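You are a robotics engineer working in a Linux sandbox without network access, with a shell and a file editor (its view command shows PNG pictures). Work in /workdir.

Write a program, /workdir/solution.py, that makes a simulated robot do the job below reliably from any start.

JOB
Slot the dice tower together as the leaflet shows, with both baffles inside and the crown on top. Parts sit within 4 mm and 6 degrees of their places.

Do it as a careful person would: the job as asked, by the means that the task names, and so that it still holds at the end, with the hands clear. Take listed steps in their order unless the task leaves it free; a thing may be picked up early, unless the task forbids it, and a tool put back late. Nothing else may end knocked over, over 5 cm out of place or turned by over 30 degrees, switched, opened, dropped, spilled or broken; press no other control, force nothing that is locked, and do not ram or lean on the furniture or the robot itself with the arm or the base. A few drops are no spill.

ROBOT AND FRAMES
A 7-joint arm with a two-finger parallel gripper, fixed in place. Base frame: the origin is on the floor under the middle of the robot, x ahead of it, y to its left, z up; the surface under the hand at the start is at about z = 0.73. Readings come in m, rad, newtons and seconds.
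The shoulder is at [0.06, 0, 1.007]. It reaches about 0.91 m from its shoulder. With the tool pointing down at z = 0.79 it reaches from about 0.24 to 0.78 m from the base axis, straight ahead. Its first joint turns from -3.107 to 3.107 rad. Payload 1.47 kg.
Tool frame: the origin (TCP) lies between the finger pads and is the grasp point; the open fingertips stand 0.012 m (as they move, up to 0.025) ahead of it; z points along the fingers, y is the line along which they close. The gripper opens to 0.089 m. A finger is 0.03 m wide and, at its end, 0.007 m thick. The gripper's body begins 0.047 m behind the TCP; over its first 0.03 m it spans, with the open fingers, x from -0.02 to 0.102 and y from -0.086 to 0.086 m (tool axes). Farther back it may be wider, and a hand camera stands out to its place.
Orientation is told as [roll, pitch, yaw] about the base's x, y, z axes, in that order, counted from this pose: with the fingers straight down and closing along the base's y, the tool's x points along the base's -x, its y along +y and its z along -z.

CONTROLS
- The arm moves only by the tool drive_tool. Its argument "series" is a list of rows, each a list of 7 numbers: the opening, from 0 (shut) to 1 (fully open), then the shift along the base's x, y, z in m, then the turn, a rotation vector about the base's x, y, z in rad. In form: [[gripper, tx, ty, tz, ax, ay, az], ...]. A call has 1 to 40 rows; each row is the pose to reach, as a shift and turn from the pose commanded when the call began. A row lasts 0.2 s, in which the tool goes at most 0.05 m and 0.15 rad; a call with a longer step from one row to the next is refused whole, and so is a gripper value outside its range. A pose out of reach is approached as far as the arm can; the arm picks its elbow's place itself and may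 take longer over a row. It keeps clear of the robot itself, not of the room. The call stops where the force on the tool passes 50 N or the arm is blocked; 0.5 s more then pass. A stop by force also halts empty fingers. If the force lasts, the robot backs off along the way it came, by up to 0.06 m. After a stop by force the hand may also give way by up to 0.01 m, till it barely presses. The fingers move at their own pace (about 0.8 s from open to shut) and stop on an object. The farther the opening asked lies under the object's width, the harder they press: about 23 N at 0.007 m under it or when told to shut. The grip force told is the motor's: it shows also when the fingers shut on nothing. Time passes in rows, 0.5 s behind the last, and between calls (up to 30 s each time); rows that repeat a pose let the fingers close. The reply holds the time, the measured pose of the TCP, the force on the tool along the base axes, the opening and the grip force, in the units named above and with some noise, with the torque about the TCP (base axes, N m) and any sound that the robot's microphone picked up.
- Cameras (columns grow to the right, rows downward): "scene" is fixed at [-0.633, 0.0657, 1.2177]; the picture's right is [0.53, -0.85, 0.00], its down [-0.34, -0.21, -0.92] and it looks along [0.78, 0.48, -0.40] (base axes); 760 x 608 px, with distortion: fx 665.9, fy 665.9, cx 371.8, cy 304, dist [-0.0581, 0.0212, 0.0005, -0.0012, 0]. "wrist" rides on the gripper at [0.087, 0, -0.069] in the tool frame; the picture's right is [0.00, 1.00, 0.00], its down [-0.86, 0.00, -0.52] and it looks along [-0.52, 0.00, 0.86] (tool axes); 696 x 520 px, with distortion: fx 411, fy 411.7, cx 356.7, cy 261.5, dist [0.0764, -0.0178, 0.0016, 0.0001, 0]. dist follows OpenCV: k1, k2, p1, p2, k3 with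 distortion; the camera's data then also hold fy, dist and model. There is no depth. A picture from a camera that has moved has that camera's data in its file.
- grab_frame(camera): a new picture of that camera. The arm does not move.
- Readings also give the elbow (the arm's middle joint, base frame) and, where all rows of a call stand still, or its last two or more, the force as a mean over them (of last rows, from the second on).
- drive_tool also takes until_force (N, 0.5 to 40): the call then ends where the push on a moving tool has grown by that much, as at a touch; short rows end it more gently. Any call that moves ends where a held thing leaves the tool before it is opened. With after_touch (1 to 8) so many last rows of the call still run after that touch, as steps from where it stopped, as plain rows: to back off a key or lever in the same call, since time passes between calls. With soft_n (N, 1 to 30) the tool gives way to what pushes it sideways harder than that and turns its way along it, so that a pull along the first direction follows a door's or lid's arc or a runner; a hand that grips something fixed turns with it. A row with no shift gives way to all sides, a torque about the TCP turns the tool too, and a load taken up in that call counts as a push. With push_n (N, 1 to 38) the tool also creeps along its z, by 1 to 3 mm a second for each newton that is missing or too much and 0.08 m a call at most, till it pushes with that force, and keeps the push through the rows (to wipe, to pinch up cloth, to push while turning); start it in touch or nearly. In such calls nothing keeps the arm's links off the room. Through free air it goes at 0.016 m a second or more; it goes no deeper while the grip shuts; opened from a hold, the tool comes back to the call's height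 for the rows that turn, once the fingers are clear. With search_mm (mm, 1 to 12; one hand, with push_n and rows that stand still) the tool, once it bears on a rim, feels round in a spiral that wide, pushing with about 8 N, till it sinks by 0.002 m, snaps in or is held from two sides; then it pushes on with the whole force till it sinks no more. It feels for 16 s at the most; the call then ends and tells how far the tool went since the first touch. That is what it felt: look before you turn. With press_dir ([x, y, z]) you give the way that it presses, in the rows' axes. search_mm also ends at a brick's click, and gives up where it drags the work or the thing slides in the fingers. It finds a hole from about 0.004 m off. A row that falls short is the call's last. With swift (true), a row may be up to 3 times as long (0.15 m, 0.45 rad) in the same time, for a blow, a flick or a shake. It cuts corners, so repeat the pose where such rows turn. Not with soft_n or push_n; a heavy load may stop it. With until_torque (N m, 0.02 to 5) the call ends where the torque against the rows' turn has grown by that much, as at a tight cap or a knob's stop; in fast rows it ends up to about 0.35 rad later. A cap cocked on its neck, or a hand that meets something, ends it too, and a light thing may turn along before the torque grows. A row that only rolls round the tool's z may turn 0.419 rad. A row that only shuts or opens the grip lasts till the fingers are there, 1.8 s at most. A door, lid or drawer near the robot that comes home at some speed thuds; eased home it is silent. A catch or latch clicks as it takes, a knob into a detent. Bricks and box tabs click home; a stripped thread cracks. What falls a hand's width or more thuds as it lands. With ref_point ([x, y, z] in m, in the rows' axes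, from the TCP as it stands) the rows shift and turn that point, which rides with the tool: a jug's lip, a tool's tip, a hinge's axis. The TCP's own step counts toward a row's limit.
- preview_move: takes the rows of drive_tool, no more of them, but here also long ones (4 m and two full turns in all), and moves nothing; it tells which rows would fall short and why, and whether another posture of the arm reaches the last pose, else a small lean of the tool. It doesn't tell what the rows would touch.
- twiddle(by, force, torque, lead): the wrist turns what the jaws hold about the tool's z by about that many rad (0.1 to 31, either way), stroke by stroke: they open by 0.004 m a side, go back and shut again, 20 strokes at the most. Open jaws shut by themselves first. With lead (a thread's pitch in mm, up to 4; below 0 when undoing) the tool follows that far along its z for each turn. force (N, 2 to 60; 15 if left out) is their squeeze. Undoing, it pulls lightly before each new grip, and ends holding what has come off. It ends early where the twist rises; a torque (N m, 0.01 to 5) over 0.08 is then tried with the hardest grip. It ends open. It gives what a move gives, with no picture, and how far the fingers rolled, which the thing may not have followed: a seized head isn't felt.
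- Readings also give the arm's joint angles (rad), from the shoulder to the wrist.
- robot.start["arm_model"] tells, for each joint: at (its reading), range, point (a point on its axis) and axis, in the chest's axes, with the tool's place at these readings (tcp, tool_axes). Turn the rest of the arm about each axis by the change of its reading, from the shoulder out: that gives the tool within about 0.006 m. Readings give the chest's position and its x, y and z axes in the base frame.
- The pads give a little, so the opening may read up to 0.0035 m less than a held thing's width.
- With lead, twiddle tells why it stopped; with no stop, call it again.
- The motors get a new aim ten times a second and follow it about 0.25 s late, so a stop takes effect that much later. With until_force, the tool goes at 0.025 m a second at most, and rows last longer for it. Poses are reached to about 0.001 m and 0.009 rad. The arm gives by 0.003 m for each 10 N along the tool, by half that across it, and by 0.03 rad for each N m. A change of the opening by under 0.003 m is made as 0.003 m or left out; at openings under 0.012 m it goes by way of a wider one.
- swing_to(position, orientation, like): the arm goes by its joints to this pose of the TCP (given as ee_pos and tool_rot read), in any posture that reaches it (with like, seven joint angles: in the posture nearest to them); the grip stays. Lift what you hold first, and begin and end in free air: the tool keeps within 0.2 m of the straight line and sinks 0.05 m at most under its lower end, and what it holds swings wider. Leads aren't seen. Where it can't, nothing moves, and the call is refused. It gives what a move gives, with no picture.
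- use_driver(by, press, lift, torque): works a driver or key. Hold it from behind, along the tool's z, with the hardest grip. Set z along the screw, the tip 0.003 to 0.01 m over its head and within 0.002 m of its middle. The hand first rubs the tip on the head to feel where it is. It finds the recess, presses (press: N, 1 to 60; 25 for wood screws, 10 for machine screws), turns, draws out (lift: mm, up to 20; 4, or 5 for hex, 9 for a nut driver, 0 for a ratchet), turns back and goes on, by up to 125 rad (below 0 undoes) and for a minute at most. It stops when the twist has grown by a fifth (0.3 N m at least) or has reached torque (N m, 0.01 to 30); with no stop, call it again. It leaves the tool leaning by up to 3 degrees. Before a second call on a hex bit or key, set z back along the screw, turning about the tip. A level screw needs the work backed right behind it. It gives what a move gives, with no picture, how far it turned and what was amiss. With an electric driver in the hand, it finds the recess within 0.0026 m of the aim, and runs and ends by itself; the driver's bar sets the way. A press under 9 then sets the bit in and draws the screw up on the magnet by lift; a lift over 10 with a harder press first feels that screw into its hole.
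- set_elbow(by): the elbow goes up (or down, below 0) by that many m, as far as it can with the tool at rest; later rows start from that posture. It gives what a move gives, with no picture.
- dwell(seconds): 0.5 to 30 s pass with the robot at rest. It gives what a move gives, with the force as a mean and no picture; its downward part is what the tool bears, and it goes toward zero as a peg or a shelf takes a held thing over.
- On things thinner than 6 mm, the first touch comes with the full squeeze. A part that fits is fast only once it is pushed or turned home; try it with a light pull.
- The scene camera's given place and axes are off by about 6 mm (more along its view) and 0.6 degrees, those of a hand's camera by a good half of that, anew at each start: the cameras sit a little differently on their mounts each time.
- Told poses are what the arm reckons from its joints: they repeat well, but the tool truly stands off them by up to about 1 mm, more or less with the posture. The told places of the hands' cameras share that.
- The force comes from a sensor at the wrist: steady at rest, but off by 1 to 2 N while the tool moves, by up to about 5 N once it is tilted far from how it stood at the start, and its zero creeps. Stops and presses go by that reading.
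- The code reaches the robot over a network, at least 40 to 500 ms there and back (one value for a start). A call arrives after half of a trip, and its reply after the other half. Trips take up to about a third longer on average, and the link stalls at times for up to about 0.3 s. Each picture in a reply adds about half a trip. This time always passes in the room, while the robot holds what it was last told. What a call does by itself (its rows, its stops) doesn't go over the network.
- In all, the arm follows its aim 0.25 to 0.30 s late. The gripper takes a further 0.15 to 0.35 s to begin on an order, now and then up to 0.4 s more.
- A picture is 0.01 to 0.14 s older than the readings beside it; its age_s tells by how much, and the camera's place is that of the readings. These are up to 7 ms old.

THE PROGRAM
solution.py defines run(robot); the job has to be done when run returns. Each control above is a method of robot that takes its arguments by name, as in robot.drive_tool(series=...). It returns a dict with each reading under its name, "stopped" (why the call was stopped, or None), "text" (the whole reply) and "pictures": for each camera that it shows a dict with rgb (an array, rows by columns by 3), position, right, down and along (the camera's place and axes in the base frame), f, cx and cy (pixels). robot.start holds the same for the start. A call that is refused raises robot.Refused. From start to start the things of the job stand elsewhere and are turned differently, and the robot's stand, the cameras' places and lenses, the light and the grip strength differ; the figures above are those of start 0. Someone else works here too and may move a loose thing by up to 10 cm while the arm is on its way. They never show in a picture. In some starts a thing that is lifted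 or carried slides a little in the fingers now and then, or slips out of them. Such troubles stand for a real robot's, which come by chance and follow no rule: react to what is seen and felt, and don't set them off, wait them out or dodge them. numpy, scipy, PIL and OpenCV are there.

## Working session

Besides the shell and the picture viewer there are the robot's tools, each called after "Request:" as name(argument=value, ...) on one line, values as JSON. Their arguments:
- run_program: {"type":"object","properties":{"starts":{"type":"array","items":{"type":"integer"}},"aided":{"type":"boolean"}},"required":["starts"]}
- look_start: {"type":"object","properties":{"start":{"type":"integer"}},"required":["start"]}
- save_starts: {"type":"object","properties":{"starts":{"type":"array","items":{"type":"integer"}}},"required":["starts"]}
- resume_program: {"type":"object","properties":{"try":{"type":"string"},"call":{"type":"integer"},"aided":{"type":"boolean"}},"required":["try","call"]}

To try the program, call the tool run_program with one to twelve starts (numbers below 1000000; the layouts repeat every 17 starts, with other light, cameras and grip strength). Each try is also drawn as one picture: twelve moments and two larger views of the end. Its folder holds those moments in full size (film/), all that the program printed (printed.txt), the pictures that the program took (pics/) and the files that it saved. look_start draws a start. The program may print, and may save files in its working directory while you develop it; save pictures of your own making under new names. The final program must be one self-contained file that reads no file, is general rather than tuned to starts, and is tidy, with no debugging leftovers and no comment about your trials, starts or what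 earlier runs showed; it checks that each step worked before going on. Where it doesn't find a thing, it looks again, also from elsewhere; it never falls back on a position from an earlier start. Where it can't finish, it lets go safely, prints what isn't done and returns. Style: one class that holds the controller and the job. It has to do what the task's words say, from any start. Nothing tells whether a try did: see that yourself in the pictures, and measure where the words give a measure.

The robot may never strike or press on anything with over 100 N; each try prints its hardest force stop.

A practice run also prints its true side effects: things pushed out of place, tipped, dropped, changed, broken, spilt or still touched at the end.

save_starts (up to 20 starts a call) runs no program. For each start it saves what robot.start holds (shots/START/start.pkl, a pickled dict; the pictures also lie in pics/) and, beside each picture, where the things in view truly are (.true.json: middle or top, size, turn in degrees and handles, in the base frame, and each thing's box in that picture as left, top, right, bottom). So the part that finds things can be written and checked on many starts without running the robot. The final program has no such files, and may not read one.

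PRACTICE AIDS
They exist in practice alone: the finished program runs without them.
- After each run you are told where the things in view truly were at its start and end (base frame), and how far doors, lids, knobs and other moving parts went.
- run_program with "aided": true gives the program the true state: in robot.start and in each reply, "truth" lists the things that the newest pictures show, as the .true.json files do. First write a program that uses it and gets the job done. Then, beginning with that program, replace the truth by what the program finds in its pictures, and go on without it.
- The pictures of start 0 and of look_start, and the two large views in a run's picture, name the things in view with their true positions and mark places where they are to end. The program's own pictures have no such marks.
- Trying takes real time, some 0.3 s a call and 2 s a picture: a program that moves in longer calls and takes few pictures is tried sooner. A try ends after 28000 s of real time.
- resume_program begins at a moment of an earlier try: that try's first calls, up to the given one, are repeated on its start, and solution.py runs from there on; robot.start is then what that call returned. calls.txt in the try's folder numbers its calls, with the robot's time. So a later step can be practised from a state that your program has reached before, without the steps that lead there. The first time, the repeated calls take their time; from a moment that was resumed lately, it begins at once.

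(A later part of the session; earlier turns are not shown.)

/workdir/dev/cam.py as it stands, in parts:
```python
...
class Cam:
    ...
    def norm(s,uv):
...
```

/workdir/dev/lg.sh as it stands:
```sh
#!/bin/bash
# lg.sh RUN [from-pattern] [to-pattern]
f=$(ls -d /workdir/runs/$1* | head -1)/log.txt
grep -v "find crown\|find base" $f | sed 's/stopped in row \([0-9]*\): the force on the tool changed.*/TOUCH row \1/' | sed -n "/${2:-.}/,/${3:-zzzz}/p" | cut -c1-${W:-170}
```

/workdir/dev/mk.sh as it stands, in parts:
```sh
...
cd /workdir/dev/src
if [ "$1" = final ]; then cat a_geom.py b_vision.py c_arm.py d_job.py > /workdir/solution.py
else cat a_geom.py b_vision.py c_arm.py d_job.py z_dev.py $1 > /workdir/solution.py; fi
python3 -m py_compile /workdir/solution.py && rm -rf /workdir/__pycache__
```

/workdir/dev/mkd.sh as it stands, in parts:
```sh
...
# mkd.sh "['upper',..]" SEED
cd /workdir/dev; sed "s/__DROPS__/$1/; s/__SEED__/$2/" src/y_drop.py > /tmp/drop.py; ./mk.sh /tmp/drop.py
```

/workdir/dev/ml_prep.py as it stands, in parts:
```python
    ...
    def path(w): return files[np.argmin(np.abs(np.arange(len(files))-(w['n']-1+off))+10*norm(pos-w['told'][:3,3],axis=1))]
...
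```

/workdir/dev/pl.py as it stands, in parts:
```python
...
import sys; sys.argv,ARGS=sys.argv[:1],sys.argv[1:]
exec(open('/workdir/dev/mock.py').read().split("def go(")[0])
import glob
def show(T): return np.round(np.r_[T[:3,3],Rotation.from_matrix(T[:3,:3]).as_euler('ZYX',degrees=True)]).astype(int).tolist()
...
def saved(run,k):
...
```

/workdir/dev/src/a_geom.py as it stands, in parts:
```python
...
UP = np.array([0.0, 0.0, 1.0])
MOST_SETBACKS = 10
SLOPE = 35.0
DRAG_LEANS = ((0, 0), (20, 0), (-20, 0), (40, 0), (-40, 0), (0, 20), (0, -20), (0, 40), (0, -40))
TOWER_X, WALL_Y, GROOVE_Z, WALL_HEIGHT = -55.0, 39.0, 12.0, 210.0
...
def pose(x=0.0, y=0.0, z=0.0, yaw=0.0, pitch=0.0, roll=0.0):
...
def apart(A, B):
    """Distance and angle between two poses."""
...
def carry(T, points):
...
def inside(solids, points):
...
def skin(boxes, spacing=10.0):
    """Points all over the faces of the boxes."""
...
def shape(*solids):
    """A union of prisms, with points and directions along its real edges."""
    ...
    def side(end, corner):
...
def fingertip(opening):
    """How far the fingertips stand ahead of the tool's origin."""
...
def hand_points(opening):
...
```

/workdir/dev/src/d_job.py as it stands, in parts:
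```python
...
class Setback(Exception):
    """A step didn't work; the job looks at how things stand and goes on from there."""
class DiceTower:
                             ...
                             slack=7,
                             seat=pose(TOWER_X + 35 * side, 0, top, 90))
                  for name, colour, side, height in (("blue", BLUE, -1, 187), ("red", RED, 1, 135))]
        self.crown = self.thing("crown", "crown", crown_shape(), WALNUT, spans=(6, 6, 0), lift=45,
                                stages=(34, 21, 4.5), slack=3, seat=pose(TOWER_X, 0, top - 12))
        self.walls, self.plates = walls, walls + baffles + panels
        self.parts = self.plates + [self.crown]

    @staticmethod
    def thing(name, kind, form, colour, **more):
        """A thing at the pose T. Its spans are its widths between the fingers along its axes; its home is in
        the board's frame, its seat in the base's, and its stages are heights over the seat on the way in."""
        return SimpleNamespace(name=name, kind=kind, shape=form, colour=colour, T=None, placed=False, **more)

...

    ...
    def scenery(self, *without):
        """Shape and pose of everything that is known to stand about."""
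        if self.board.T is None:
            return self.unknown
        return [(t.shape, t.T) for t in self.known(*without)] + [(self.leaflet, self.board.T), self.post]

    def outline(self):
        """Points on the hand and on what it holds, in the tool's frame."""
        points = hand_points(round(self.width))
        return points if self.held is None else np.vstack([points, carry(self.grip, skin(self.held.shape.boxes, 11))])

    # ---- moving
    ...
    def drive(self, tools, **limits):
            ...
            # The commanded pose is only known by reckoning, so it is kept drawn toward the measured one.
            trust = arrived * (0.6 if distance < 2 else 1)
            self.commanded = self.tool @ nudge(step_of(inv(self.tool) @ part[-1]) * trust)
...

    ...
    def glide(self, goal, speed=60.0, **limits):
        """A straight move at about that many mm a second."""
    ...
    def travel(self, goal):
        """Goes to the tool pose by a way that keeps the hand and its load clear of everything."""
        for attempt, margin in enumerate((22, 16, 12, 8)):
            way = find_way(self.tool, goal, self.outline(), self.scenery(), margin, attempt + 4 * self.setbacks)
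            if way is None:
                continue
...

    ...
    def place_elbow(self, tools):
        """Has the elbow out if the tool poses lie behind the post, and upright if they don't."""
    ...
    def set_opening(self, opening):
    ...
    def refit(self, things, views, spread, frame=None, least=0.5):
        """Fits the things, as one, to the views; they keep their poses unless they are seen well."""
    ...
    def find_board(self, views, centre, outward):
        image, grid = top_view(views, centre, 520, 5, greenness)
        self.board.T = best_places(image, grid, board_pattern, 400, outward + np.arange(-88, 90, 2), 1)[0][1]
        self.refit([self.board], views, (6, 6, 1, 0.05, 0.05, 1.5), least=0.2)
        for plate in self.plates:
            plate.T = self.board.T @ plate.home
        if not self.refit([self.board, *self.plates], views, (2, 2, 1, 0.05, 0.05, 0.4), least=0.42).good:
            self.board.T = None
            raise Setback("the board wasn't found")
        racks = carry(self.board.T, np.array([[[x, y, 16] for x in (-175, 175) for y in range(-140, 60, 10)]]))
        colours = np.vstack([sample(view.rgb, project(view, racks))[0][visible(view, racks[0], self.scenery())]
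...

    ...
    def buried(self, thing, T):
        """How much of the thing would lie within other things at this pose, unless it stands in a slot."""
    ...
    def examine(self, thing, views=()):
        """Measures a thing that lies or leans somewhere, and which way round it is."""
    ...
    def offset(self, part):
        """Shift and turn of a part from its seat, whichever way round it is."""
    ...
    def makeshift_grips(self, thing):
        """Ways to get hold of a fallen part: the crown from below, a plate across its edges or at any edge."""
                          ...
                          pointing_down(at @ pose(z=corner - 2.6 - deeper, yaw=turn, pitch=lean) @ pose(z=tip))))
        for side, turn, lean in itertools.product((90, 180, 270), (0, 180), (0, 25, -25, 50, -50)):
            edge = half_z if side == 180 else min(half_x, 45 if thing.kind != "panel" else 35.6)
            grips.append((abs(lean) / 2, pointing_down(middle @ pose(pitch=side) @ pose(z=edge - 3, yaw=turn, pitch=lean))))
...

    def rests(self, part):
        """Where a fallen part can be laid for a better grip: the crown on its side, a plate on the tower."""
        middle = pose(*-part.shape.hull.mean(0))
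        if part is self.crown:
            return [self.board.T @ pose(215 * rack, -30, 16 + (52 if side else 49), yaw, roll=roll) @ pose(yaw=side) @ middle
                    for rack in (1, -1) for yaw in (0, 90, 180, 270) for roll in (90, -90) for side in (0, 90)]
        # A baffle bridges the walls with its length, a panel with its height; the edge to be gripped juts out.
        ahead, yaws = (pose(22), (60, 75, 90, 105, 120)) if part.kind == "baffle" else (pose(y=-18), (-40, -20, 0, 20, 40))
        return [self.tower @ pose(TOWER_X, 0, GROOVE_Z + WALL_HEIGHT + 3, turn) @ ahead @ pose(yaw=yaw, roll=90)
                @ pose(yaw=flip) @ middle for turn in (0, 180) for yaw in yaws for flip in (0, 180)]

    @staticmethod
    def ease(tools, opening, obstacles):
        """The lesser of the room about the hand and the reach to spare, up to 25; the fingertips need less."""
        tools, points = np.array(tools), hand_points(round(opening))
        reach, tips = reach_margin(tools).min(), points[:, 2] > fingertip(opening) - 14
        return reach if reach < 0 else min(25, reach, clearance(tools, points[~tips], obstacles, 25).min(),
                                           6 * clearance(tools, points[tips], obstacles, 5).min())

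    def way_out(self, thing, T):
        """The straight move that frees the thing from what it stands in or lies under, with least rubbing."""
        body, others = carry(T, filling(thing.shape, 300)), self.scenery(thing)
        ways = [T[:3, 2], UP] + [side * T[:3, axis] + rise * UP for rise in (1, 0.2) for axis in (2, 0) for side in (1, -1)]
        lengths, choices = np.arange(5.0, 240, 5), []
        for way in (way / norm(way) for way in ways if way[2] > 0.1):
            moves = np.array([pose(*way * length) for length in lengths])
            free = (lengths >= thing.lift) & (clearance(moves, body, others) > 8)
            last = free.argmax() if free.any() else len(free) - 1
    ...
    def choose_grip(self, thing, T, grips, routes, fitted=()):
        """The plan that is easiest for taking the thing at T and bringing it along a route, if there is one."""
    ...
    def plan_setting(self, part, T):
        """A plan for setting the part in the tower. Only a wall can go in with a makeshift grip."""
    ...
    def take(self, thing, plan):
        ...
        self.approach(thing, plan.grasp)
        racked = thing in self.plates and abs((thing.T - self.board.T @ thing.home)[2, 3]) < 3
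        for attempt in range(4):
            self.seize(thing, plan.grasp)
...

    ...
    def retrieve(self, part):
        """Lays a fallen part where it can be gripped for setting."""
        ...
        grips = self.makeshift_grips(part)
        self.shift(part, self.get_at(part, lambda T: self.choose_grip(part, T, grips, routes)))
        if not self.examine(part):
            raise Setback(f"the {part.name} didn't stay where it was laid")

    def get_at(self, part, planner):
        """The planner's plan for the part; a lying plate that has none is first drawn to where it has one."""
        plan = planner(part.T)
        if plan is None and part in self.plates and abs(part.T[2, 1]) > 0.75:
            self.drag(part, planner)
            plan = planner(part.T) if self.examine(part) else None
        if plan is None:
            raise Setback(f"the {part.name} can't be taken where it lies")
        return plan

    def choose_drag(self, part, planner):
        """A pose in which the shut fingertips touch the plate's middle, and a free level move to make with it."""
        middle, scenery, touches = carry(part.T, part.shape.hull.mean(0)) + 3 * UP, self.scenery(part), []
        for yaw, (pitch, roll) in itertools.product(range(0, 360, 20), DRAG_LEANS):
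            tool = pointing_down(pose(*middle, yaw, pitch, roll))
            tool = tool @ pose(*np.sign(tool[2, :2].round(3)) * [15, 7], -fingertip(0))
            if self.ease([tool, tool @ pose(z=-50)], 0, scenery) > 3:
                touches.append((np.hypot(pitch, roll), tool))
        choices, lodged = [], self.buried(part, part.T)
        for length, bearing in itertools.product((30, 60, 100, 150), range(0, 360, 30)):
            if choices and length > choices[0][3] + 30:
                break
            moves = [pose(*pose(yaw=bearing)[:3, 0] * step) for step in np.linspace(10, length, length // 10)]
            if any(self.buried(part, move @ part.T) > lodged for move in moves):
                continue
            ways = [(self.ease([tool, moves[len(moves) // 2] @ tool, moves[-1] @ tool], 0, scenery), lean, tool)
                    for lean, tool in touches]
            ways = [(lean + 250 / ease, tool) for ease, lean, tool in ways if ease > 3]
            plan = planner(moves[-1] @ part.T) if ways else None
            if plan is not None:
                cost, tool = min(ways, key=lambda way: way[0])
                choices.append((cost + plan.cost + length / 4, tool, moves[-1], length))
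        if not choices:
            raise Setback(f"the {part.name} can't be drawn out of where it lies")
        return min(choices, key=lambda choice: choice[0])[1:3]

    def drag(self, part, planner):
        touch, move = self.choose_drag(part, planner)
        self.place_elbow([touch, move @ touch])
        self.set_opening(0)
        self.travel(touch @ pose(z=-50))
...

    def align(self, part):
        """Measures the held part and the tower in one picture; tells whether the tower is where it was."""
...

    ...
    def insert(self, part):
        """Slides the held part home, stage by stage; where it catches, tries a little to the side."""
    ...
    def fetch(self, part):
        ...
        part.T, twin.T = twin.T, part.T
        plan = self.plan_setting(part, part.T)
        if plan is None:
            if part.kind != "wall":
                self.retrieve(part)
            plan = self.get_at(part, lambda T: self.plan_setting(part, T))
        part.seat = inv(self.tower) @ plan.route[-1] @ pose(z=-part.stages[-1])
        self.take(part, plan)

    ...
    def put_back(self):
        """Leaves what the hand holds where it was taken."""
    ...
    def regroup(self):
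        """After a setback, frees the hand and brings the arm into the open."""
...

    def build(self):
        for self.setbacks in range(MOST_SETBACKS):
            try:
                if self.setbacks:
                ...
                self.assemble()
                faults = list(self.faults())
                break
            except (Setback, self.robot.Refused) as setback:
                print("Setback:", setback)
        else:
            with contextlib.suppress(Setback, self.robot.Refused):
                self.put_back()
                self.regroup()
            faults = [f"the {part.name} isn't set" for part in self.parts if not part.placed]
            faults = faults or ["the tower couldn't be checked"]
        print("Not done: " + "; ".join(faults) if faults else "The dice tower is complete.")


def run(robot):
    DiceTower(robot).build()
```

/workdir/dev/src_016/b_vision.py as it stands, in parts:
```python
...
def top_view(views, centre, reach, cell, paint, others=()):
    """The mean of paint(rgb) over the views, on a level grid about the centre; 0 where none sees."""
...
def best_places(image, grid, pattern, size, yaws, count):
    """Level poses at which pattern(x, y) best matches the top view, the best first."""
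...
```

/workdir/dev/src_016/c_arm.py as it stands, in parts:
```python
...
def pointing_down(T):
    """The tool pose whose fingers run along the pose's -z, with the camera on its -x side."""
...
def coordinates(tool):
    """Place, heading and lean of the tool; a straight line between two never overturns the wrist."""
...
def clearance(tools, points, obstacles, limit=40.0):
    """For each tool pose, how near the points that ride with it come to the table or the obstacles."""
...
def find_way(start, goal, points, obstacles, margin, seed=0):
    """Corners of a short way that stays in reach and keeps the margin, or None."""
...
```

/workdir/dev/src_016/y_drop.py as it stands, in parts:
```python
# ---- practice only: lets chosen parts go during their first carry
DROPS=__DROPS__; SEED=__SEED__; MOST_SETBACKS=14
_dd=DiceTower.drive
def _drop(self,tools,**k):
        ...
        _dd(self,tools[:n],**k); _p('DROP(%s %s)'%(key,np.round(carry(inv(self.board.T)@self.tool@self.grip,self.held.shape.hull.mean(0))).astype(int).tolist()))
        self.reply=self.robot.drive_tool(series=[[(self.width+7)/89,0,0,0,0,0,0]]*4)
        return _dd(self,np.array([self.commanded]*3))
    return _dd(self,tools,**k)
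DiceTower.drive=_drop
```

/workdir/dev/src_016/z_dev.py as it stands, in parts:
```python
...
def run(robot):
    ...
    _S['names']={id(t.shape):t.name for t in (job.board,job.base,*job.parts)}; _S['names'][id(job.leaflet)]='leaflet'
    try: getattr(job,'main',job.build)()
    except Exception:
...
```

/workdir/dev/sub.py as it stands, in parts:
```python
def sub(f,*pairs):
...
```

```bash
cd /workdir/dev; cat > /tmp/e2.py <<'EOF'
import sys,re; sys.path.insert(0,'/workdir/dev')
from sub import sub
s=open('/workdir/dev/src/d_job.py').read()
a=s.index('    def get_at('); b=s.index('    def align(')
s=s[:a]+'''    def get_at(self, part, planner):
        """The planner's plan for the part; a plate that has none is first drawn out of where it lies."""
        plan = planner(part.T)
        if plan is None and part in self.plates and not self.racked(part) and not self.in_tower(part):
            self.drag(part, *self.choose_drag(part, planner))
            plan = planner(part.T)
        if plan is None:
            raise Setback(f"the {part.name} can't be taken where it lies")
        return plan

    def touches(self, part):
        """Poses in which the shut fingertips bear on the part over its middle: (lean, the tool's pose)."""
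        ray = carry(part.T, part.shape.hull.mean(0)) + np.outer(np.arange(120), UP)
        top, scenery = ray[inside(part.shape.solids, carry(inv(part.T), ray))][-1], self.scenery(part)
        for yaw, (pitch, roll) in itertools.product(range(0, 360, 20), DRAG_LEANS):
            tool = pointing_down(pose(*top, yaw, pitch, roll))
            tool = tool @ pose(*np.sign(tool[2, :2].round(3)) * [15, 7], -fingertip(0))
            if self.ease([tool, tool @ pose(z=-50)], 0, scenery) > 3:
                yield np.hypot(pitch, roll), tool

    def choose_drag(self, part, planner):
        """A touch and a level move that bring the part to where it has a plan, or else toward the open."""
        touches, scenery, choices = list(self.touches(part)), self.scenery(part), []
        middle, lodged = carry(part.T, part.shape.hull.mean(0)), self.buried(part, part.T)
        to_board = inv(self.board.T)
        limits = np.maximum(np.abs(carry(to_board, middle)[:2]), (280, 160))
        for length, bearing in itertools.product((30, 60, 100), range(0, 360, 30)):
            way = pose(yaw=bearing + 13 * self.setbacks)[:3, 0] * length
            moves = [pose(*way * share) for share in (0.25, 0.5, 0.75, 1)]
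            if (np.abs(carry(to_board, middle + way)[:2]) > limits).any():
                continue
            eases = [self.ease([move @ tool for move in moves[1::2]], 0, scenery) for _, tool in touches]
            ways = [(lean + 250 / ease, tool) for ease, (lean, tool) in zip(eases, touches) if ease > 3]
            if ways:
                cost, tool = min(ways, key=lambda way: way[0])
                rubbing = [max(self.buried(part, move @ part.T) - lodged, 0) for move in moves]
                plan = planner(moves[-1] @ part.T) if rubbing[-1] == 0 else None
                room = clearance(pose(*middle + way + 60 * UP)[None], np.zeros((1, 3)), scenery, 90)[0]
                cost += (plan.cost + length / 4 if plan else 500 - 2 * room - length / 2) + 400 * sum(rubbing)
                choices.append((cost, tool, moves[-1]))
        if not choices:
            raise Setback(f"the {part.name} can't be drawn out of where it lies")
        return min(choices, key=lambda choice: choice[0])[1:]

    def drag(self, part, touch, move):
        """Draws the part along under the shut fingertips; one that stands on edge tips over."""
        self.place_elbow([touch, move @ touch])
        self.set_opening(0)
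        self.travel(touch @ pose(z=-50))
        self.glide(pose(z=5) @ touch, 20, until_force=4)
        self.glide(pose(z=-6) @ touch, 8, until_force=4)
        self.glide(move @ self.tool, 15, push_n=6, press_dir=[0, 0, -1])
        self.glide(pose(z=20) @ self.tool, 30)
        part.T = move @ part.T
        if not self.examine(part):
            raise Setback(f"the {part.name} has tipped or turned")

'''+s[b:]
a=s.index('    def rests('); b=s.index('    @staticmethod\n    def ease(')
s=s[:a]+'''    def rests(self, part):
        """Where a fallen part can be put for a better grip: a plate in a rack or on the tower, the crown on its side."""
        middle = pose(*-part.shape.hull.mean(0))
        if part is self.crown:
            return [self.board.T @ pose(215 * rack, -30, 16 + (52 if side else 49), yaw, roll=roll) @ pose(yaw=side) @ middle
                    for rack in (1, -1) for yaw in (0, 90, 180, 270) for roll in (90, -90) for side in (0, 90)]
        others, body = self.scenery(part, self.board), skin(part.shape.boxes)
        slots = [T for T in self.slots(part) if clearance(T[None], body, others)[0] > 5]
        if part.kind == "wall":
            return slots
        # A baffle bridges the walls with its length, a panel with its height; the edge to be gripped juts out.
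        ahead, yaws = (pose(22), (60, 75, 90, 105, 120)) if part.kind == "baffle" else (pose(y=-18), (-40, -20, 0, 20, 40))
        return slots + [self.tower @ pose(TOWER_X, 0, GROOVE_Z + WALL_HEIGHT + 3, turn) @ ahead @ pose(yaw=yaw, roll=90)
                        @ pose(yaw=flip) @ middle for turn in (0, 180) for yaw in yaws for flip in (0, 180)]

    def slots(self, plate):
        """The poses in which the plate can stand in either rack."""
        return [self.board.T @ pose(shift) @ plate.home @ pose(yaw=turn)
                for shift in (0, -2 * plate.home[0, 3]) for turn in (0, 180)]

    def racked(self, thing):
        return thing in self.plates and any(np.hypot(*apart(thing.T, T)) < 8 for T in self.slots(thing))

    def in_tower(self, part):
        return norm(self.offset(part)) < 45

'''+s[b:]
open('/workdir/dev/src/d_job.py','w').write(s)
sub('d_job.py',
('trust = arrived * (0.6 if distance < 2 else 1)','trust = 0 if "push_n" in limits else arrived * (0.6 if distance < 2 else 0.75)'),
('for side, turn, lean in itertools.product((90, 180, 270), (0, 180), (0, 25, -25, 50, -50)):\n            edge = half_z if side == 180 else',
 'for side, turn, lean in itertools.product((0, 90, 180, 270), (0, 180), (0, 25, -25, 50, -50)):\n            edge = half_z if side in (0, 180) else'),
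('''        racked = thing in self.plates and abs((thing.T - self.board.T @ thing.home)[2, 3]) < 3
''','''        racked = self.racked(thing)
'''),
('''        plan = self.plan_setting(part, part.T)
        if plan is None:
            if part.kind != "wall":
                self.retrieve(part)
            plan = self.get_at(part, lambda T: self.plan_setting(part, T))
''','''        plan = self.plan_setting(part, part.T)
        if plan is None:
            self.retrieve(part)
            plan = self.plan_setting(part, part.T)
        if plan is None:
            raise Setback(f"the {part.name} can't be taken and set within reach")
'''),
('''        self.shift(part, self.get_at(part, lambda T: self.choose_grip(part, T, grips, routes)))
        if not self.examine(part):
            raise Setback(f"the {part.name} didn't stay where it was laid")
''','''        plan = self.get_at(part, lambda T: self.choose_grip(part, T, grips, routes))
        self.shift(part, plan)
        if not self.examine(part):
            raise Setback(f"the {part.name} didn't stay where it was put")
'''),
('''        """Points on the hand and on what it holds, in the tool's frame."""
        points = hand_points(round(self.width))
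        return points if self.held is None else np.vstack([points, carry(self.grip, skin(self.held.shape.boxes, 11))])
''','''        """Points on the hand and on what it holds, in the tool's frame, and on where that may slide to."""
        points = hand_points(round(self.width))
        if self.held is None:
            return points
        load = carry(self.grip, skin(self.held.shape.boxes, 11))
        return np.vstack([points, load, load - sag * self.tool[2, :3]])
'''),
('def outline(self):','def outline(self, sag=0):'),
('''        for attempt, margin in enumerate((22, 16, 12, 8)):
            way = find_way(self.tool, goal, self.outline(), self.scenery(), margin, attempt + 4 * self.setbacks)
''','''        for attempt, (margin, sag) in enumerate(((22, 14), (16, 14), (16, 0), (12, 0), (8, 0))):
            way = find_way(self.tool, goal, self.outline(sag), self.scenery(), margin, attempt + 5 * self.setbacks)
'''),
('''        if self.board.T is None:
            self.find_board(views, centre, outward)
''','''        if self.board.T is None or not self.refit([self.board], views, (2, 2, 2, 0.05, 0.05, 0.4), least=0.3).good:
            self.find_board(views, centre, outward)
'''),
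('''        image, grid = top_view(views, centre, 520, 5, greenness)
        self.board.T = best_places(image, grid, board_pattern, 400, outward + np.arange(-88, 90, 2), 1)[0][1]
        self.refit([self.board], views, (6, 6, 1, 0.05, 0.05, 1.5), least=0.2)
        for plate in self.plates:
            plate.T = self.board.T @ plate.home
        if not self.refit([self.board, *self.plates], views, (2, 2, 1, 0.05, 0.05, 0.4), least=0.42).good:
            self.board.T = None
            raise Setback("the board wasn't found")
''','''        """Finds the board; the plates are taken to stand on it as they did, at first in their racks."""
        before = self.board.T
        image, grid = top_view(views, centre, 520, 5, greenness)
        self.board.T = best_places(image, grid, board_pattern, 400, outward + np.arange(-88, 90, 2), 1)[0][1]
        self.refit([self.board], views, (6, 6, 1, 0.05, 0.05, 1.5), least=0.2)
        if not self.refit([self.board], views, (2, 2, 1, 0.05, 0.05, 0.4), least=0.35).good:
            self.board.T = before
            raise Setback("the board wasn't found")
        for plate in self.plates:
            plate.T = self.board.T @ (plate.home if before is None or plate.T is None else inv(before) @ plate.T)
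        self.refit([self.board, *self.plates], views, (2, 2, 1, 0.05, 0.05, 0.4), least=0.42)
'''))
sub('d_job.py',('''        for self.setbacks in range(MOST_SETBACKS):
''','''        troubles = []
        for self.setbacks in range(MOST_SETBACKS):
'''),
('''                faults = list(self.faults())
                break
            except (Setback, self.robot.Refused) as setback:
                print("Setback:", setback)
        else:
            with contextlib.suppress(Setback, self.robot.Refused):
                self.put_back()
                self.regroup()
            faults = [f"the {part.name} isn't set" for part in self.parts if not part.placed]
            faults = faults or ["the tower couldn't be checked"]
        print("Not done: " + "; ".join(faults) if faults else "The dice tower is complete.")
''','''                return list(self.faults())
            except (Setback, self.robot.Refused) as setback:
                print("Setback:", setback)
                troubles.append(str(setback))
                if troubles[-5:] == troubles[-1:] * 5:
                    break
        with contextlib.suppress(Setback, self.robot.Refused):
            self.put_back()
            self.regroup()
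        missing = [f"the {part.name} isn't set" for part in self.parts if not part.placed]
        return missing or ["the tower couldn't be checked"]

    def run(self):
        faults = self.build()
        print("Not done: " + "; ".join(faults) if faults else "The dice tower is complete.")
'''),('''    def build(self):
''','''    def build(self):
        """Assembles the tower, going on afresh after each setback; tells what isn't done."""
'''),('DiceTower(robot).build()','DiceTower(robot).run()'))
sub('a_geom.py',('MOST_SETBACKS = 10','MOST_SETBACKS = 14'))
sub('z_dev.py',("job.build)()","job.run)()"))
sub('y_drop.py',("MOST_SETBACKS=14","MOST_SETBACKS=20"),("        return _dd(self,np.array([self.commanded]*3))\n","        _dd(self,np.array([self.commanded]*3)); return _dd(self,tools[n:],**k)\n"),("(self.width+7)/89","(self.width+9)/89"))
EOF
python3 /tmp/e2.py; grep -h "find_board board v" ../runs/01[3-8]*/log.txt | sed 's/.*share \([0-9.]*\).*/\1/' | sort | uniq -c | tr '\n' ' '
cat > q2.py <<'EOF'
exec(open('/workdir/dev/pl.py').read())
for run,k,name in (('018_start29',1,'upper'),('018_start30',7,'blue'),('018_start33',6,'lower')):
    j=saved(run,k); p=next(p for p in j.parts if name in p.name); B=inv(j.board.T); t0=time.time()
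    routes=[[pose(z=35)@T,T] for T in j.rests(p) if j.plan_setting(p,T)]
    G=j.makeshift_grips(p); planner=lambda T:j.choose_grip(p,T,G,routes); plan=planner(p.T)
    if plan: print(run,'plan',round(plan.cost),show(plan.grasp),'to',show(B@plan.route[-1]))
    try:
        touch,move=j.choose_drag(p,planner); print(run,'drag',(B[:3,:3]@move[:3,3]).round(),coordinates(touch).round(),bool(planner(move@p.T)),'%.0fs'%(time.time()-t0))
    except Setback as e: print(e)
EOF
python3 q2.py
```

```text
      1 0.37       1 0.48       1 0.51       3 0.52       2 0.53      10 0.54       7 0.55       5 0.56       4 0.57       2 0.58 018_start29 drag [-14. -27.   0.] [214. 475. 823. 220.   0.  -0.] True 17s
018_start30 drag [-87. -50.  -0.] [-40. 725. 860. 180.  20.  -0.] False 8s
018_start33 drag [30. -0. -0.] [-78. 476. 771. 180.   0.  -0.] False 7s
```

```bash
cd /workdir/dev; python3 - <<'EOF'
import sys; sys.path.insert(0,'/workdir/dev')
from sub import sub
sub('d_job.py',('''(2, 2, 1, 0.05, 0.05, 0.4), least=0.35).good:
            self.board.T = before''','''(2, 2, 1, 0.05, 0.05, 0.4), least=0.3).good:
            self.board.T = before'''))
EOF
sed "s/__DROPS__/['first']/; s/__SEED__/2/" src/y_drop.py > /tmp/drop.py; cat >> /tmp/drop.py <<'EOF'
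_sp=DiceTower.set_part
def _stop(self,part):
    if part.kind=='baffle': raise KeyboardInterrupt
    _sp(self,part)
DiceTower.set_part=_stop
def _main(self):
    try: self.run()
    except KeyboardInterrupt: print('walls done')
DiceTower.main=_main
EOF
./mk.sh /tmp/drop.py
```

```text
(no output)
```

Request:
run_program(starts=[19,22,27,33], aided=true)

```text
start 19: the program ran to its end; ended at 336 s after 119 calls; force stops 0; side effects: none; picture: runs/019_start19/film.png
truly, at the start (base frame, m): dice tower base middle [0.008, 0.65, 0.772], turned 0.0 degrees; slotted side wall middle [-0.207, 0.675, 0.844], turned 0.0 degrees; slotted side wall middle [0.223, 0.675, 0.844], turned 0.0 degrees; yellow baffle middle [-0.207, 0.493, 0.76], turned 0.0 degrees; yellow baffle middle [0.223, 0.493, 0.76], turned 0.0 degrees; blue end panel middle [-0.207, 0.605, 0.832], turned 0.0 degrees; red end panel middle [0.223, 0.605, 0.806], turned 0.0 degrees; tower crown middle [0.073, 0.42, 0.755], turned 24.0 degrees; red mailer left front ear middle [0.512, 0.411, 0.731], turned to -0.0 degrees (shut 90.0, open 0.0); red mailer left inner wall middle [0.426, 0.502, 0.731], turned to 0.0 degrees (shut 90.0, open 0.0); red mailer left wall top middle [0.463, 0.502, 0.731], turned to 0.0 degrees (shut 90.0, open 0.0); red mailer left outer wall middle [0.501, 0.502, 0.731], turned to -0.0 degrees (shut 90.0, open 0.0); red mailer front wall middle [0.633, 0.41, 0.731], turned to 0.0 degrees (shut 90.0, open 0.0); red mailer middle [0.633, 0.503, 0.731], turned 0.0 degrees; red mailer left back ear middle [0.512, 0.594, 0.731], turned to 0.0 degrees (shut 90.0, open 0.0)
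truly, at the end (base frame, m): dice tower base middle [0.025, 0.621, 0.772], turned -180.0 degrees; slotted side wall middle [0.08, 0.582, 0.856], turned -180.0 degrees; slotted side wall middle [0.08, 0.66, 0.856], turned -180.0 degrees; yellow baffle middle [-0.207, 0.493, 0.76], turned 0.0 degrees; yellow baffle middle [0.223, 0.493, 0.76], turned 0.0 degrees; blue end panel middle [-0.207, 0.605, 0.832], turned 0.0 degrees; red end panel middle [0.223, 0.605, 0.806], turned 0.0 degrees; tower crown middle [0.073, 0.42, 0.755], turned 24.0 degrees; green felt board middle [0.008, 0.595, 0.742], turned 0.0 degrees; dice tower leaflet middle [0.0, 0.908, 0.863], turned -1.0 degrees; red mailer left inner wall middle [0.426, 0.502, 0.731], turned to 0.0 degrees (shut 90.0, open 0.0); red mailer left wall top middle [0.463, 0.502, 0.731], turned to 0.0 degrees (shut 90.0, open 0.0); red mailer left back ear middle [0.512, 0.594, 0.731], turned to 0.0 degrees (shut 90.0, open 0.0)
truly, parts that move: red mailer left front ear turns from 90 (shut) to 0 (open) degrees: -0 at the start, -0 to -0 on the way, -0 at the end; red mailer left inner wall turns from 90 (shut) to 0 (open) degrees: 0 at the start, 0 to 0 on the way, 0 at the end; red mailer left wall top turns from 90 (shut) to 0 (open) degrees: 0 at the start, 0 to 0 on the way, 0 at the end; red mailer left outer wall turns from 90 (shut) to 0 (open) degrees: -0 at the start, -0 to -0 on the way, -0 at the end; red mailer front wall turns from 90 (shut) to 0 (open) degrees: 0 at the start, 0 to 0 on the way, 0 at the end; red mailer left back ear turns from 90 (shut) to 0 (open) degrees: 0 at the start, 0 to 0 on the way, 0 at the end; red mailer left lid wing turns from 90 (shut) to 0 (open) degrees: 0 at the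 start, 0 to 0 on the way, 0 at the end
walls done
cpu 44 calls 119 pics 38

start 22: the program ran to its end; ended at 3556 s after 966 calls; force stops 0; side effects: none; picture: runs/019_start22/film.png
truly, at the start (base frame, m): dice tower base middle [0.057, 0.637, 0.772], turned 0.0 degrees; slotted side wall middle [-0.159, 0.661, 0.844], turned 0.0 degrees; slotted side wall middle [0.271, 0.664, 0.844], turned 0.0 degrees; yellow baffle middle [-0.157, 0.479, 0.76], turned 0.0 degrees; yellow baffle middle [0.273, 0.482, 0.76], turned 0.0 degrees; blue end panel middle [-0.158, 0.591, 0.832], turned 0.0 degrees; red end panel middle [0.272, 0.594, 0.806], turned 0.0 degrees; tower crown middle [0.019, 0.482, 0.755], turned 86.0 degrees; green felt board middle [0.057, 0.582, 0.742], turned 0.0 degrees; dice tower leaflet middle [-0.015, 0.898, 0.863], turned 2.0 degrees
truly, at the end (base frame, m): dice tower base middle [0.072, 0.603, 0.772], turned 169.0 degrees; slotted side wall middle [0.134, 0.631, 0.856], turned 169.0 degrees; slotted side wall middle [-0.139, 0.724, 0.742], turned 92.0 degrees; yellow baffle middle [-0.158, 0.479, 0.76], turned 0.0 degrees; yellow baffle middle [0.272, 0.482, 0.76], turned 0.0 degrees; blue end panel middle [-0.158, 0.591, 0.832], turned 0.0 degrees; red end panel middle [0.271, 0.594, 0.806], turned 0.0 degrees; tower crown middle [0.018, 0.482, 0.755], turned 86.0 degrees; green felt board middle [0.057, 0.582, 0.742], turned 0.0 degrees
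truly, parts that move: red mailer left inner wall turns from 90 (shut) to 0 (open) degrees: 0 at the start, 0 to 0 on the way, 0 at the end; red mailer left wall top turns from 90 (shut) to 0 (open) degrees: 0 at the start, 0 to 0 on the way, 0 at the end; red mailer left outer wall turns from 90 (shut) to 0 (open) degrees: -0 at the start, -0 to -0 on the way, -0 at the end; red mailer left back ear turns from 90 (shut) to 0 (open) degrees: 0 at the start, 0 to 0 on the way, 0 at the end; red mailer left lid wing turns from 90 (shut) to 0 (open) degrees: 0 at the start, 0 to 0 on the way, 0 at the end; red mailer left front ear turns from 90 (shut) to 0 (open) degrees: -0 at the start, -0 to -0 on the way, -0 at the end
Setback: the first side wall doesn't go in
Setback: the first side wall isn't in its place
Setback: the first side wall wasn't found
Setback: the second side wall has tipped or turned
Setback: the second side wall has tipped or turned
Setback: the second side wall has tipped or turned
Setback: the second side wall has tipped or turned
Setback: the second side wall can't be taken where it lies
Setback: the second side wall can't be taken where it lies
Setback: the second side wall has tipped or turned
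Setback: the second side wall can't be taken where it lies
Setback: the second side wall can't be taken where it lies
Setback: the second side wall can't be taken where it lies
Setback: the second side wall can't be taken where it lies
Setback: the second side wall has tipped or turned
Setback: the second side wall can't be taken where it lies
Setback: the second side wall can't be taken where it lies
Setback: the second side wall can't be taken where it lies
Setback: the second side wall can't be taken where it lies
Setback: the second side wall can't be taken where it lies
Not done: the second side wall isn't set; the upper baffle isn't set; the lower baffle isn't set; the blue end panel isn't set; the red end panel isn't set; the crown isn't set
cpu 824 calls 966 pics 308

start 27: the program ran to its end; ended at 1280 s after 350 calls; force stops 0; side effects: none; picture: runs/019_start27/film.png
truly, at the start (base frame, m): dice tower base middle [0.43, 0.489, 0.772], turned -45.0 degrees; slotted side wall middle [0.296, 0.659, 0.844], turned -45.0 degrees; slotted side wall middle [0.6, 0.355, 0.844], turned -45.0 degrees; yellow baffle middle [0.167, 0.53, 0.76], turned -45.0 degrees; yellow baffle middle [0.471, 0.226, 0.76], turned -45.0 degrees; blue end panel middle [0.246, 0.61, 0.832], turned -45.0 degrees; red end panel middle [0.55, 0.305, 0.806], turned -45.0 degrees; tower crown middle [0.288, 0.29, 0.754], turned -145.0 degrees; red mailer left inner wall middle [0.621, 0.089, 0.731], turned to 0.0 degrees (shut 90.0, open 0.0); green felt board middle [0.391, 0.45, 0.742], turned -45.0 degrees; red mailer left wall top middle [0.647, 0.063, 0.731], turned to 0.0 degrees (shut 90.0, open 0.0)
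truly, at the end (base frame, m): dice tower base middle [0.37, 0.414, 0.772], turned -32.0 degrees; slotted side wall middle [0.533, 0.509, 0.742], turned 14.0 degrees; slotted side wall middle [0.344, 0.476, 0.856], turned -32.0 degrees; yellow baffle middle [0.167, 0.53, 0.76], turned -45.0 degrees; yellow baffle middle [0.471, 0.226, 0.76], turned -45.0 degrees; blue end panel middle [0.246, 0.61, 0.832], turned -45.0 degrees; red end panel middle [0.55, 0.305, 0.806], turned -45.0 degrees; tower crown middle [0.288, 0.29, 0.754], turned -145.0 degrees
truly, parts that move: red mailer left inner wall turns from 90 (shut) to 0 (open) degrees: 0 at the start, 0 to 0 on the way, 0 at the end; red mailer left wall top turns from 90 (shut) to 0 (open) degrees: 0 at the start, 0 to 0 on the way, 0 at the end; red mailer left lid wing turns from 90 (shut) to 0 (open) degrees: 0 at the start, 0 to 0 on the way, 0 at the end; red mailer left back ear turns from 90 (shut) to 0 (open) degrees: 0 at the start, 0 to 0 on the way, 0 at the end; red mailer left outer wall turns from 90 (shut) to 0 (open) degrees: -0 at the start, -0 to -0 on the way, -0 at the end
Setback: the first side wall slipped out of the fingers
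Setback: the first side wall isn't where it was
Setback: the second side wall has tipped or turned
Setback: the second side wall has tipped or turned
Setback: the second side wall has tipped or turned
Setback: the second side wall has tipped or turned
Setback: the second side wall has tipped or turned
Not done: the second side wall isn't set; the upper baffle isn't set; the lower baffle isn't set; the blue end panel isn't set; the red end panel isn't set; the crown isn't set
cpu 374 calls 350 pics 119

start 33: the program ran to its end; ended at 802 s after 259 calls; force stops 0; side effects: none; picture: runs/019_start33/film.png
truly, at the start (base frame, m): dice tower base middle [0.013, 0.531, 0.772], turned 0.0 degrees; slotted side wall middle [-0.202, 0.555, 0.844], turned 0.0 degrees; slotted side wall middle [0.228, 0.556, 0.844], turned 0.0 degrees; yellow baffle middle [-0.202, 0.373, 0.76], turned 0.0 degrees; yellow baffle middle [0.228, 0.374, 0.76], turned 0.0 degrees; blue end panel middle [-0.202, 0.485, 0.832], turned 0.0 degrees; red end panel middle [0.228, 0.486, 0.806], turned 0.0 degrees; tower crown middle [-0.033, 0.395, 0.755], turned -96.0 degrees; red mailer left inner wall middle [0.426, 0.402, 0.731], turned to 0.0 degrees (shut 90.0, open 0.0); red mailer left wall top middle [0.463, 0.402, 0.731], turned to 0.0 degrees (shut 90.0, open 0.0); red mailer left outer wall middle [0.501, 0.402, 0.731], turned to -0.0 degrees (shut 90.0, open 0.0); red mailer left front ear middle [0.512, 0.311, 0.731], turned to -0.0 degrees (shut 90.0, open 0.0); red mailer left back ear middle [0.512, 0.494, 0.731], turned to 0.0 degrees (shut 90.0, open 0.0); blue card deck middle [0.408, 0.58, 0.739], turned 4.0 degrees; red mailer middle [0.633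, 0.403, 0.731], turned 0.0 degrees; red mailer front wall middle [0.633, 0.31, 0.731], turned to 0.0 degrees (shut 90.0, open 0.0)
truly, at the end (base frame, m): dice tower base middle [0.03, 0.546, 0.772], turned 166.0 degrees; slotted side wall middle [0.093, 0.571, 0.856], turned 166.0 degrees; slotted side wall middle [0.157, 0.674, 0.797], turned 2.0 degrees; yellow baffle middle [-0.202, 0.373, 0.76], turned 0.0 degrees; yellow baffle middle [0.228, 0.374, 0.76], turned 0.0 degrees; blue end panel middle [-0.202, 0.485, 0.832], turned 0.0 degrees; red end panel middle [0.228, 0.486, 0.806], turned 0.0 degrees; tower crown middle [-0.033, 0.395, 0.755], turned -96.0 degrees; dice tower leaflet middle [0.018, 0.788, 0.863], turned 2.0 degrees; green felt board middle [0.013, 0.476, 0.742], turned 0.0 degrees
truly, parts that move: red mailer left inner wall turns from 90 (shut) to 0 (open) degrees: 0 at the start, 0 to 0 on the way, 0 at the end; red mailer left wall top turns from 90 (shut) to 0 (open) degrees: 0 at the start, 0 to 0 on the way, 0 at the end; red mailer left outer wall turns from 90 (shut) to 0 (open) degrees: -0 at the start, -0 to -0 on the way, -0 at the end; red mailer left front ear turns from 90 (shut) to 0 (open) degrees: -0 at the start, -0 to -0 on the way, -0 at the end; red mailer left back ear turns from 90 (shut) to 0 (open) degrees: 0 at the start, 0 to 0 on the way, 0 at the end; red mailer front wall turns from 90 (shut) to 0 (open) degrees: 0 at the start, 0 to 0 on the way, 0 at the end; red mailer left lid wing turns from 90 (shut) to 0 (open) degrees: 0 at the start, 0 to 0 on the way, 0 at the end
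Setback: the first side wall slipped out of the fingers
Setback: the second side wall can't be drawn out of where it lies
Setback: the second side wall can't be drawn out of where it lies
Setback: the second side wall can't be drawn out of where it lies
Setback: the second side wall can't be drawn out of where it lies
Setback: the second side wall can't be drawn out of where it lies
Not done: the second side wall isn't set; the upper baffle isn't set; the lower baffle isn't set; the blue end panel isn't set; the red end panel isn't set; the crown isn't set
cpu 229 calls 259 pics 89
```

```bash
cd /workdir/dev; python3 br.py 019 | cut -c1-900; W=200 ./lg.sh 019_start22 "set_part first" "SETBACK" | sed 's/J\[.*\] sw[-0-9]*//' | head -60
```

```text
019_start19 SURVEY weak:fit0 find_board board=0.49 slide(-2,-3,2°) SET_DOWN |firsid slide(0,-28,-0°) SET_DOWN DROP(first [204, 75, 141]) slide(-0,-18,1°) |secsid END 2 max 0.9 t335
019_start22 SURVEY weak:fit1 find_board board=0.37 SET_DOWN |firsid DROP(first [209, 77, 137]) lowshare29 weak:fit95 align base=0.47 stop[-12] lowshare37 stop[-12] lowshare29 stop[-12] lowshare29 weak:fit122 align base=0.48 stop[-12] lowshare26 weak:fit131 align base=0.49 stop[-12] lowshare28 stop[-12] lowshare29 stop[-12] lowshare26 stop[-12] !!the first side wall doesn't go in!! SURVEY weak:fit159 survey board=0.42 weak:fit190 survey board=0.45 |firsid lowshare38 lowshare41 lowshare39 weak:fit254 align base=0.43 weak:fit256 inspect_tower second=0.17 !!the first side wall isn't in its place!! PUT_BACK SURVEY SEARCHfirsid !!the first side wall wasn't found!! PUT_BACK SURVEY weak:fit325 survey board=0.41 SEARCHfirsid |firsid |secsid RETRIEVEsecsid DRAGsecsid stop[-5] stop[7] !!the second side wall has tipped or turned!! PUT_BACK SURVEY SEARCHsecsid |secsid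 RETRIEVEsecsid DRAGsecsid stop[-
019_start27 SURVEY SET_DOWN |firsid DROP(first [-75, 12, 178]) !!the first side wall slipped out of the fingers!! PUT_BACK SURVEY SEARCHfirsid |firsid weak:fit175 approach second=0.34 !!the first side wall isn't where it was!! PUT_BACK SURVEY SEARCHfirsid |firsid |secsid RETRIEVEsecsid DRAGsecsid stop[-6] !!the second side wall has tipped or turned!! PUT_BACK SURVEY SEARCHsecsid |secsid RETRIEVEsecsid DRAGsecsid stop[-4] stop[-44] !!the second side wall has tipped or turned!! PUT_BACK SURVEY SEARCHsecsid |secsid RETRIEVEsecsid DRAGsecsid stop[-4] !!the second side wall has tipped or turned!! PUT_BACK SURVEY SEARCHsecsid |secsid RETRIEVEsecsid DRAGsecsid stop[-4] !!the second side wall has tipped or turned!! PUT_BACK SURVEY SEARCHsecsid |secsid RETRIEVEsecsid DRAGsecsid stop[-4] !!the second side wall has tipped or turned!! PUT_BACK PUT_BACK END 1 max 0.7 t1280
019_start33 SURVEY SET_DOWN |firsid DROP(first [111, 129, 203]) !!the first side wall slipped out of the fingers!! PUT_BACK SURVEY SEARCHfirsid |firsid slide(-0,-18,-0°) SET_DOWN slide(0,-6,0°) |secsid RETRIEVEsecsid !!the second side wall can't be drawn out of where it lies!! PUT_BACK SURVEY |secsid RETRIEVEsecsid !!the second side wall can't be drawn out of where it lies!! PUT_BACK SURVEY |secsid RETRIEVEsecsid !!the second side wall can't be drawn out of where it lies!! PUT_BACK SURVEY |secsid RETRIEVEsecsid !!the second side wall can't be drawn out of where it lies!! PUT_BACK SURVEY |secsid RETRIEVEsecsid !!the second side wall can't be drawn out of where it lies!! PUT_BACK PUT_BACK END 1 max 0.2 t802
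> set_part first side wall cpu 40
> take first side wall cpu 40
     plan cost 44 grasp [0.0, 0.0, -20.8, -0.0, -16.0, 180.0] tool [271.0, 664.0, 929.0, 0.0, 0.0, -16.0] -> [136.0, 633.0, 940.0, 167.0, 4.0, 16.0] out [-0.0, -0.0, 30.0]
  #45 t153 10  [100.1 560.3 1097.3] F[-0.1 0.0 -0.5] w84.8   
  #46 t155 swing_to  [99.8 560.6 1097.7] F[0.1 0.0 -0.2] w84.8   
  #47 t157 3  [100.0 560.5 1097.4] F[0.0 0.1 -0.3] w16.0   
  #48 t164 31  [253.7 663.7 990.9] F[0.2 0.1 -0.3] w16.0   
    fit77 approach second s v[19] share 0.53 n 166 step [0.24 0.11 -0.06 -0.0 -0.0 0.05]
  #50 t166 3  [255.5 663.4 983.6] F[0.5 -0.1 -0.7] w16.0   
  #51 t170 13 5 [271.4 664.3 928.7] F[0.4 0.0 -0.4] w16.0   
     arrived [-0.06, -0.13, -0.2, -0.09, -0.05, -0.07]
  #52 t172 3  [271.5 664.2 928.6] F[0.3 -0.3 -0.5] w6.0   
  #53 t175 10  [271.7 663.9 958.1] F[0.3 0.2 -1.7] w6.0   
   truth [('slotted sid', 272, 664, 873, 0.0, 0)]
     load fit78.. 74 74 56 55 40 42 41 38 65 change [-0.2, -0.6, -0.1, 0.1, -0.3, -0.2] centre [272.0, 665.0, 874.0]
  #56 t179 5  [268.5 663.3 960.1] F[0.2 0.2 -1.1] w6.0   
DROP(first [209, 77, 137])
  #57 t182 4  [268.6 663.4 960.2] F[0.1 0.2 -0.5] w14.8   
  #58 t183 3  [268.8 663.7 960.2] F[0.4 1.6 -0.5] w7.1   
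  #59 t189 25  [204.8 661.0 991.5] F[0.0 0.0 -0.9] w8.4   
  #60 t195 25  [136.7 632.9 1010.0] F[-0.4 0.2 -0.9] w8.4   
> insert first side wall cpu 41
> align first side wall cpu 41
   truth [('red mailer ', 463, 502, 731, None, None), ('slotted sid', 94, 676, 902, 112.0, 7)]
     load fit87.. 28 29 28 25 25 23 17 17 change [0.0, -0.0, 0.0, -0.0, 0.0, -0.0] centre [137.0, 633.0, 925.0]
    fit95 align base v[22] share 0.47 n 618 step [-0.35 0.24 0.27 0.02 0.0 -0.35]
  #63 t199 5  [136.5 632.8 1001.9] F[-0.4 0.2 -1.1] w8.4   
  #64 t204 26 7 [136.8 632.4 984.2] F[-0.3 0.3 0.1] w8.4  TOUCH row 21
  #65 t206 dwell  [136.3 632.3 984.3] F[-0.8 0.1 0.1] w8.4   
     NOT ARRIVED [3.55, -0.27, -11.75, -0.1, 0.18, -0.32]
  #66 t208 6 10 [136.8 633.1 1002.6] F[-0.6 0.0 -1.0] w8.4   
     arrived [0.14, 0.56, -0.56, -0.28, 0.06, -0.27]
> align first side wall cpu 42
   truth [('slotted sid', 94, 678, 895, 111.0, 7)]
     load fit96.. 37 29 26 28 25 26 19 21 change [0.0, -0.0, 0.0, -0.0, 0.0, -0.0] centre [137.0, 634.0, 918.0]
    fit104 align base v[24] share 0.52 n 664 step [-0.13 0.34 0.0 0.01 -0.01 -0.15]
  #69 t212 3  [136.3 632.1 1001.7] F[-0.5 0.3 -1.3] w8.4   
  #70 t217 26 7 [136.8 632.4 984.6] F[-0.6 0.1 0.2] w8.4  TOUCH row 20
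  #71 t219 dwell  [136.8 632.3 984.6] F[-0.5 0.2 -0.2] w8.4   
     NOT ARRIVED [3.29, 0.18, -12.13, -0.27, -0.06, 0.02]
  #72 t221 6 10 [136.6 631.6 1001.3] F[-0.4 0.2 -1.2] w8.4   
     arrived [-0.24, -0.61, 0.69, -0.24, -0.06, 0.14]
> align first side wall cpu 43
   truth [('slotted sid', 95, 677, 894, 110.0, 7)]
     load fit105.. 26 29 28 23 20 21 20 21 change [0.0, -0.0, 0.0, -0.0, 0.0, -0.0] centre [137.0, 632.0, 917.0]
    fit113 align base v[26] share 0.52 n 614 step [-0.0 -0.07 0.07 0.0 -0.02 0.03]
  #75 t224 3  [136.0 630.5 1001.8] F[-0.7 0.2 -0.9] w8.4   
  #76 t229 26 7 [136.1 631.1 984.9] F[-0.4 0.0 0.4] w8.4  TOUCH row 21
  #77 t231 dwell  [135.9 630.4 984.8] F[-0.3 0.3 0.0] w8.4   
     NOT ARRIVED [3.75, -0.55, -12.14, 0.15, 0.15, 0.16]
  #78 t233 6 10 [136.1 630.0 1001.7] F[-0.6 0.2 -0.7] w8.4   
     arrived [-0.03, -0.96, 0.41, 0.32, 0.03, -0.22]
> align first side wall cpu 44
   truth [('slotted sid', 94, 675, 894, 110.0, 7)]
   truth [('slotted sid', 94, 674, 894, 110.0, 7)]
     load fit114.. 23 29 29 23 26 23 19 21 change [0.0, -0.0, 0.0, -0.0, 0.0, -0.0] centre [136.0, 630.0, 917.0]
    fit122 align base v[28] share 0.48 n 602 step [0.11 -0.12 -0.06 -0.0 -0.01 0.04]
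  #81 t237 4  [137.2 632.9 1002.0] F[-0.6 0.0 -1.0] w8.4   
  #82 t242 26 7 [137.1 633.8 984.7] F[-0.9 -0.2 0.7] w8.4  TOUCH row 20
  #83 t244 dwell  [137.1 633.8 984.7] F[-0.7 -0.2 0.1] w8.4   
```

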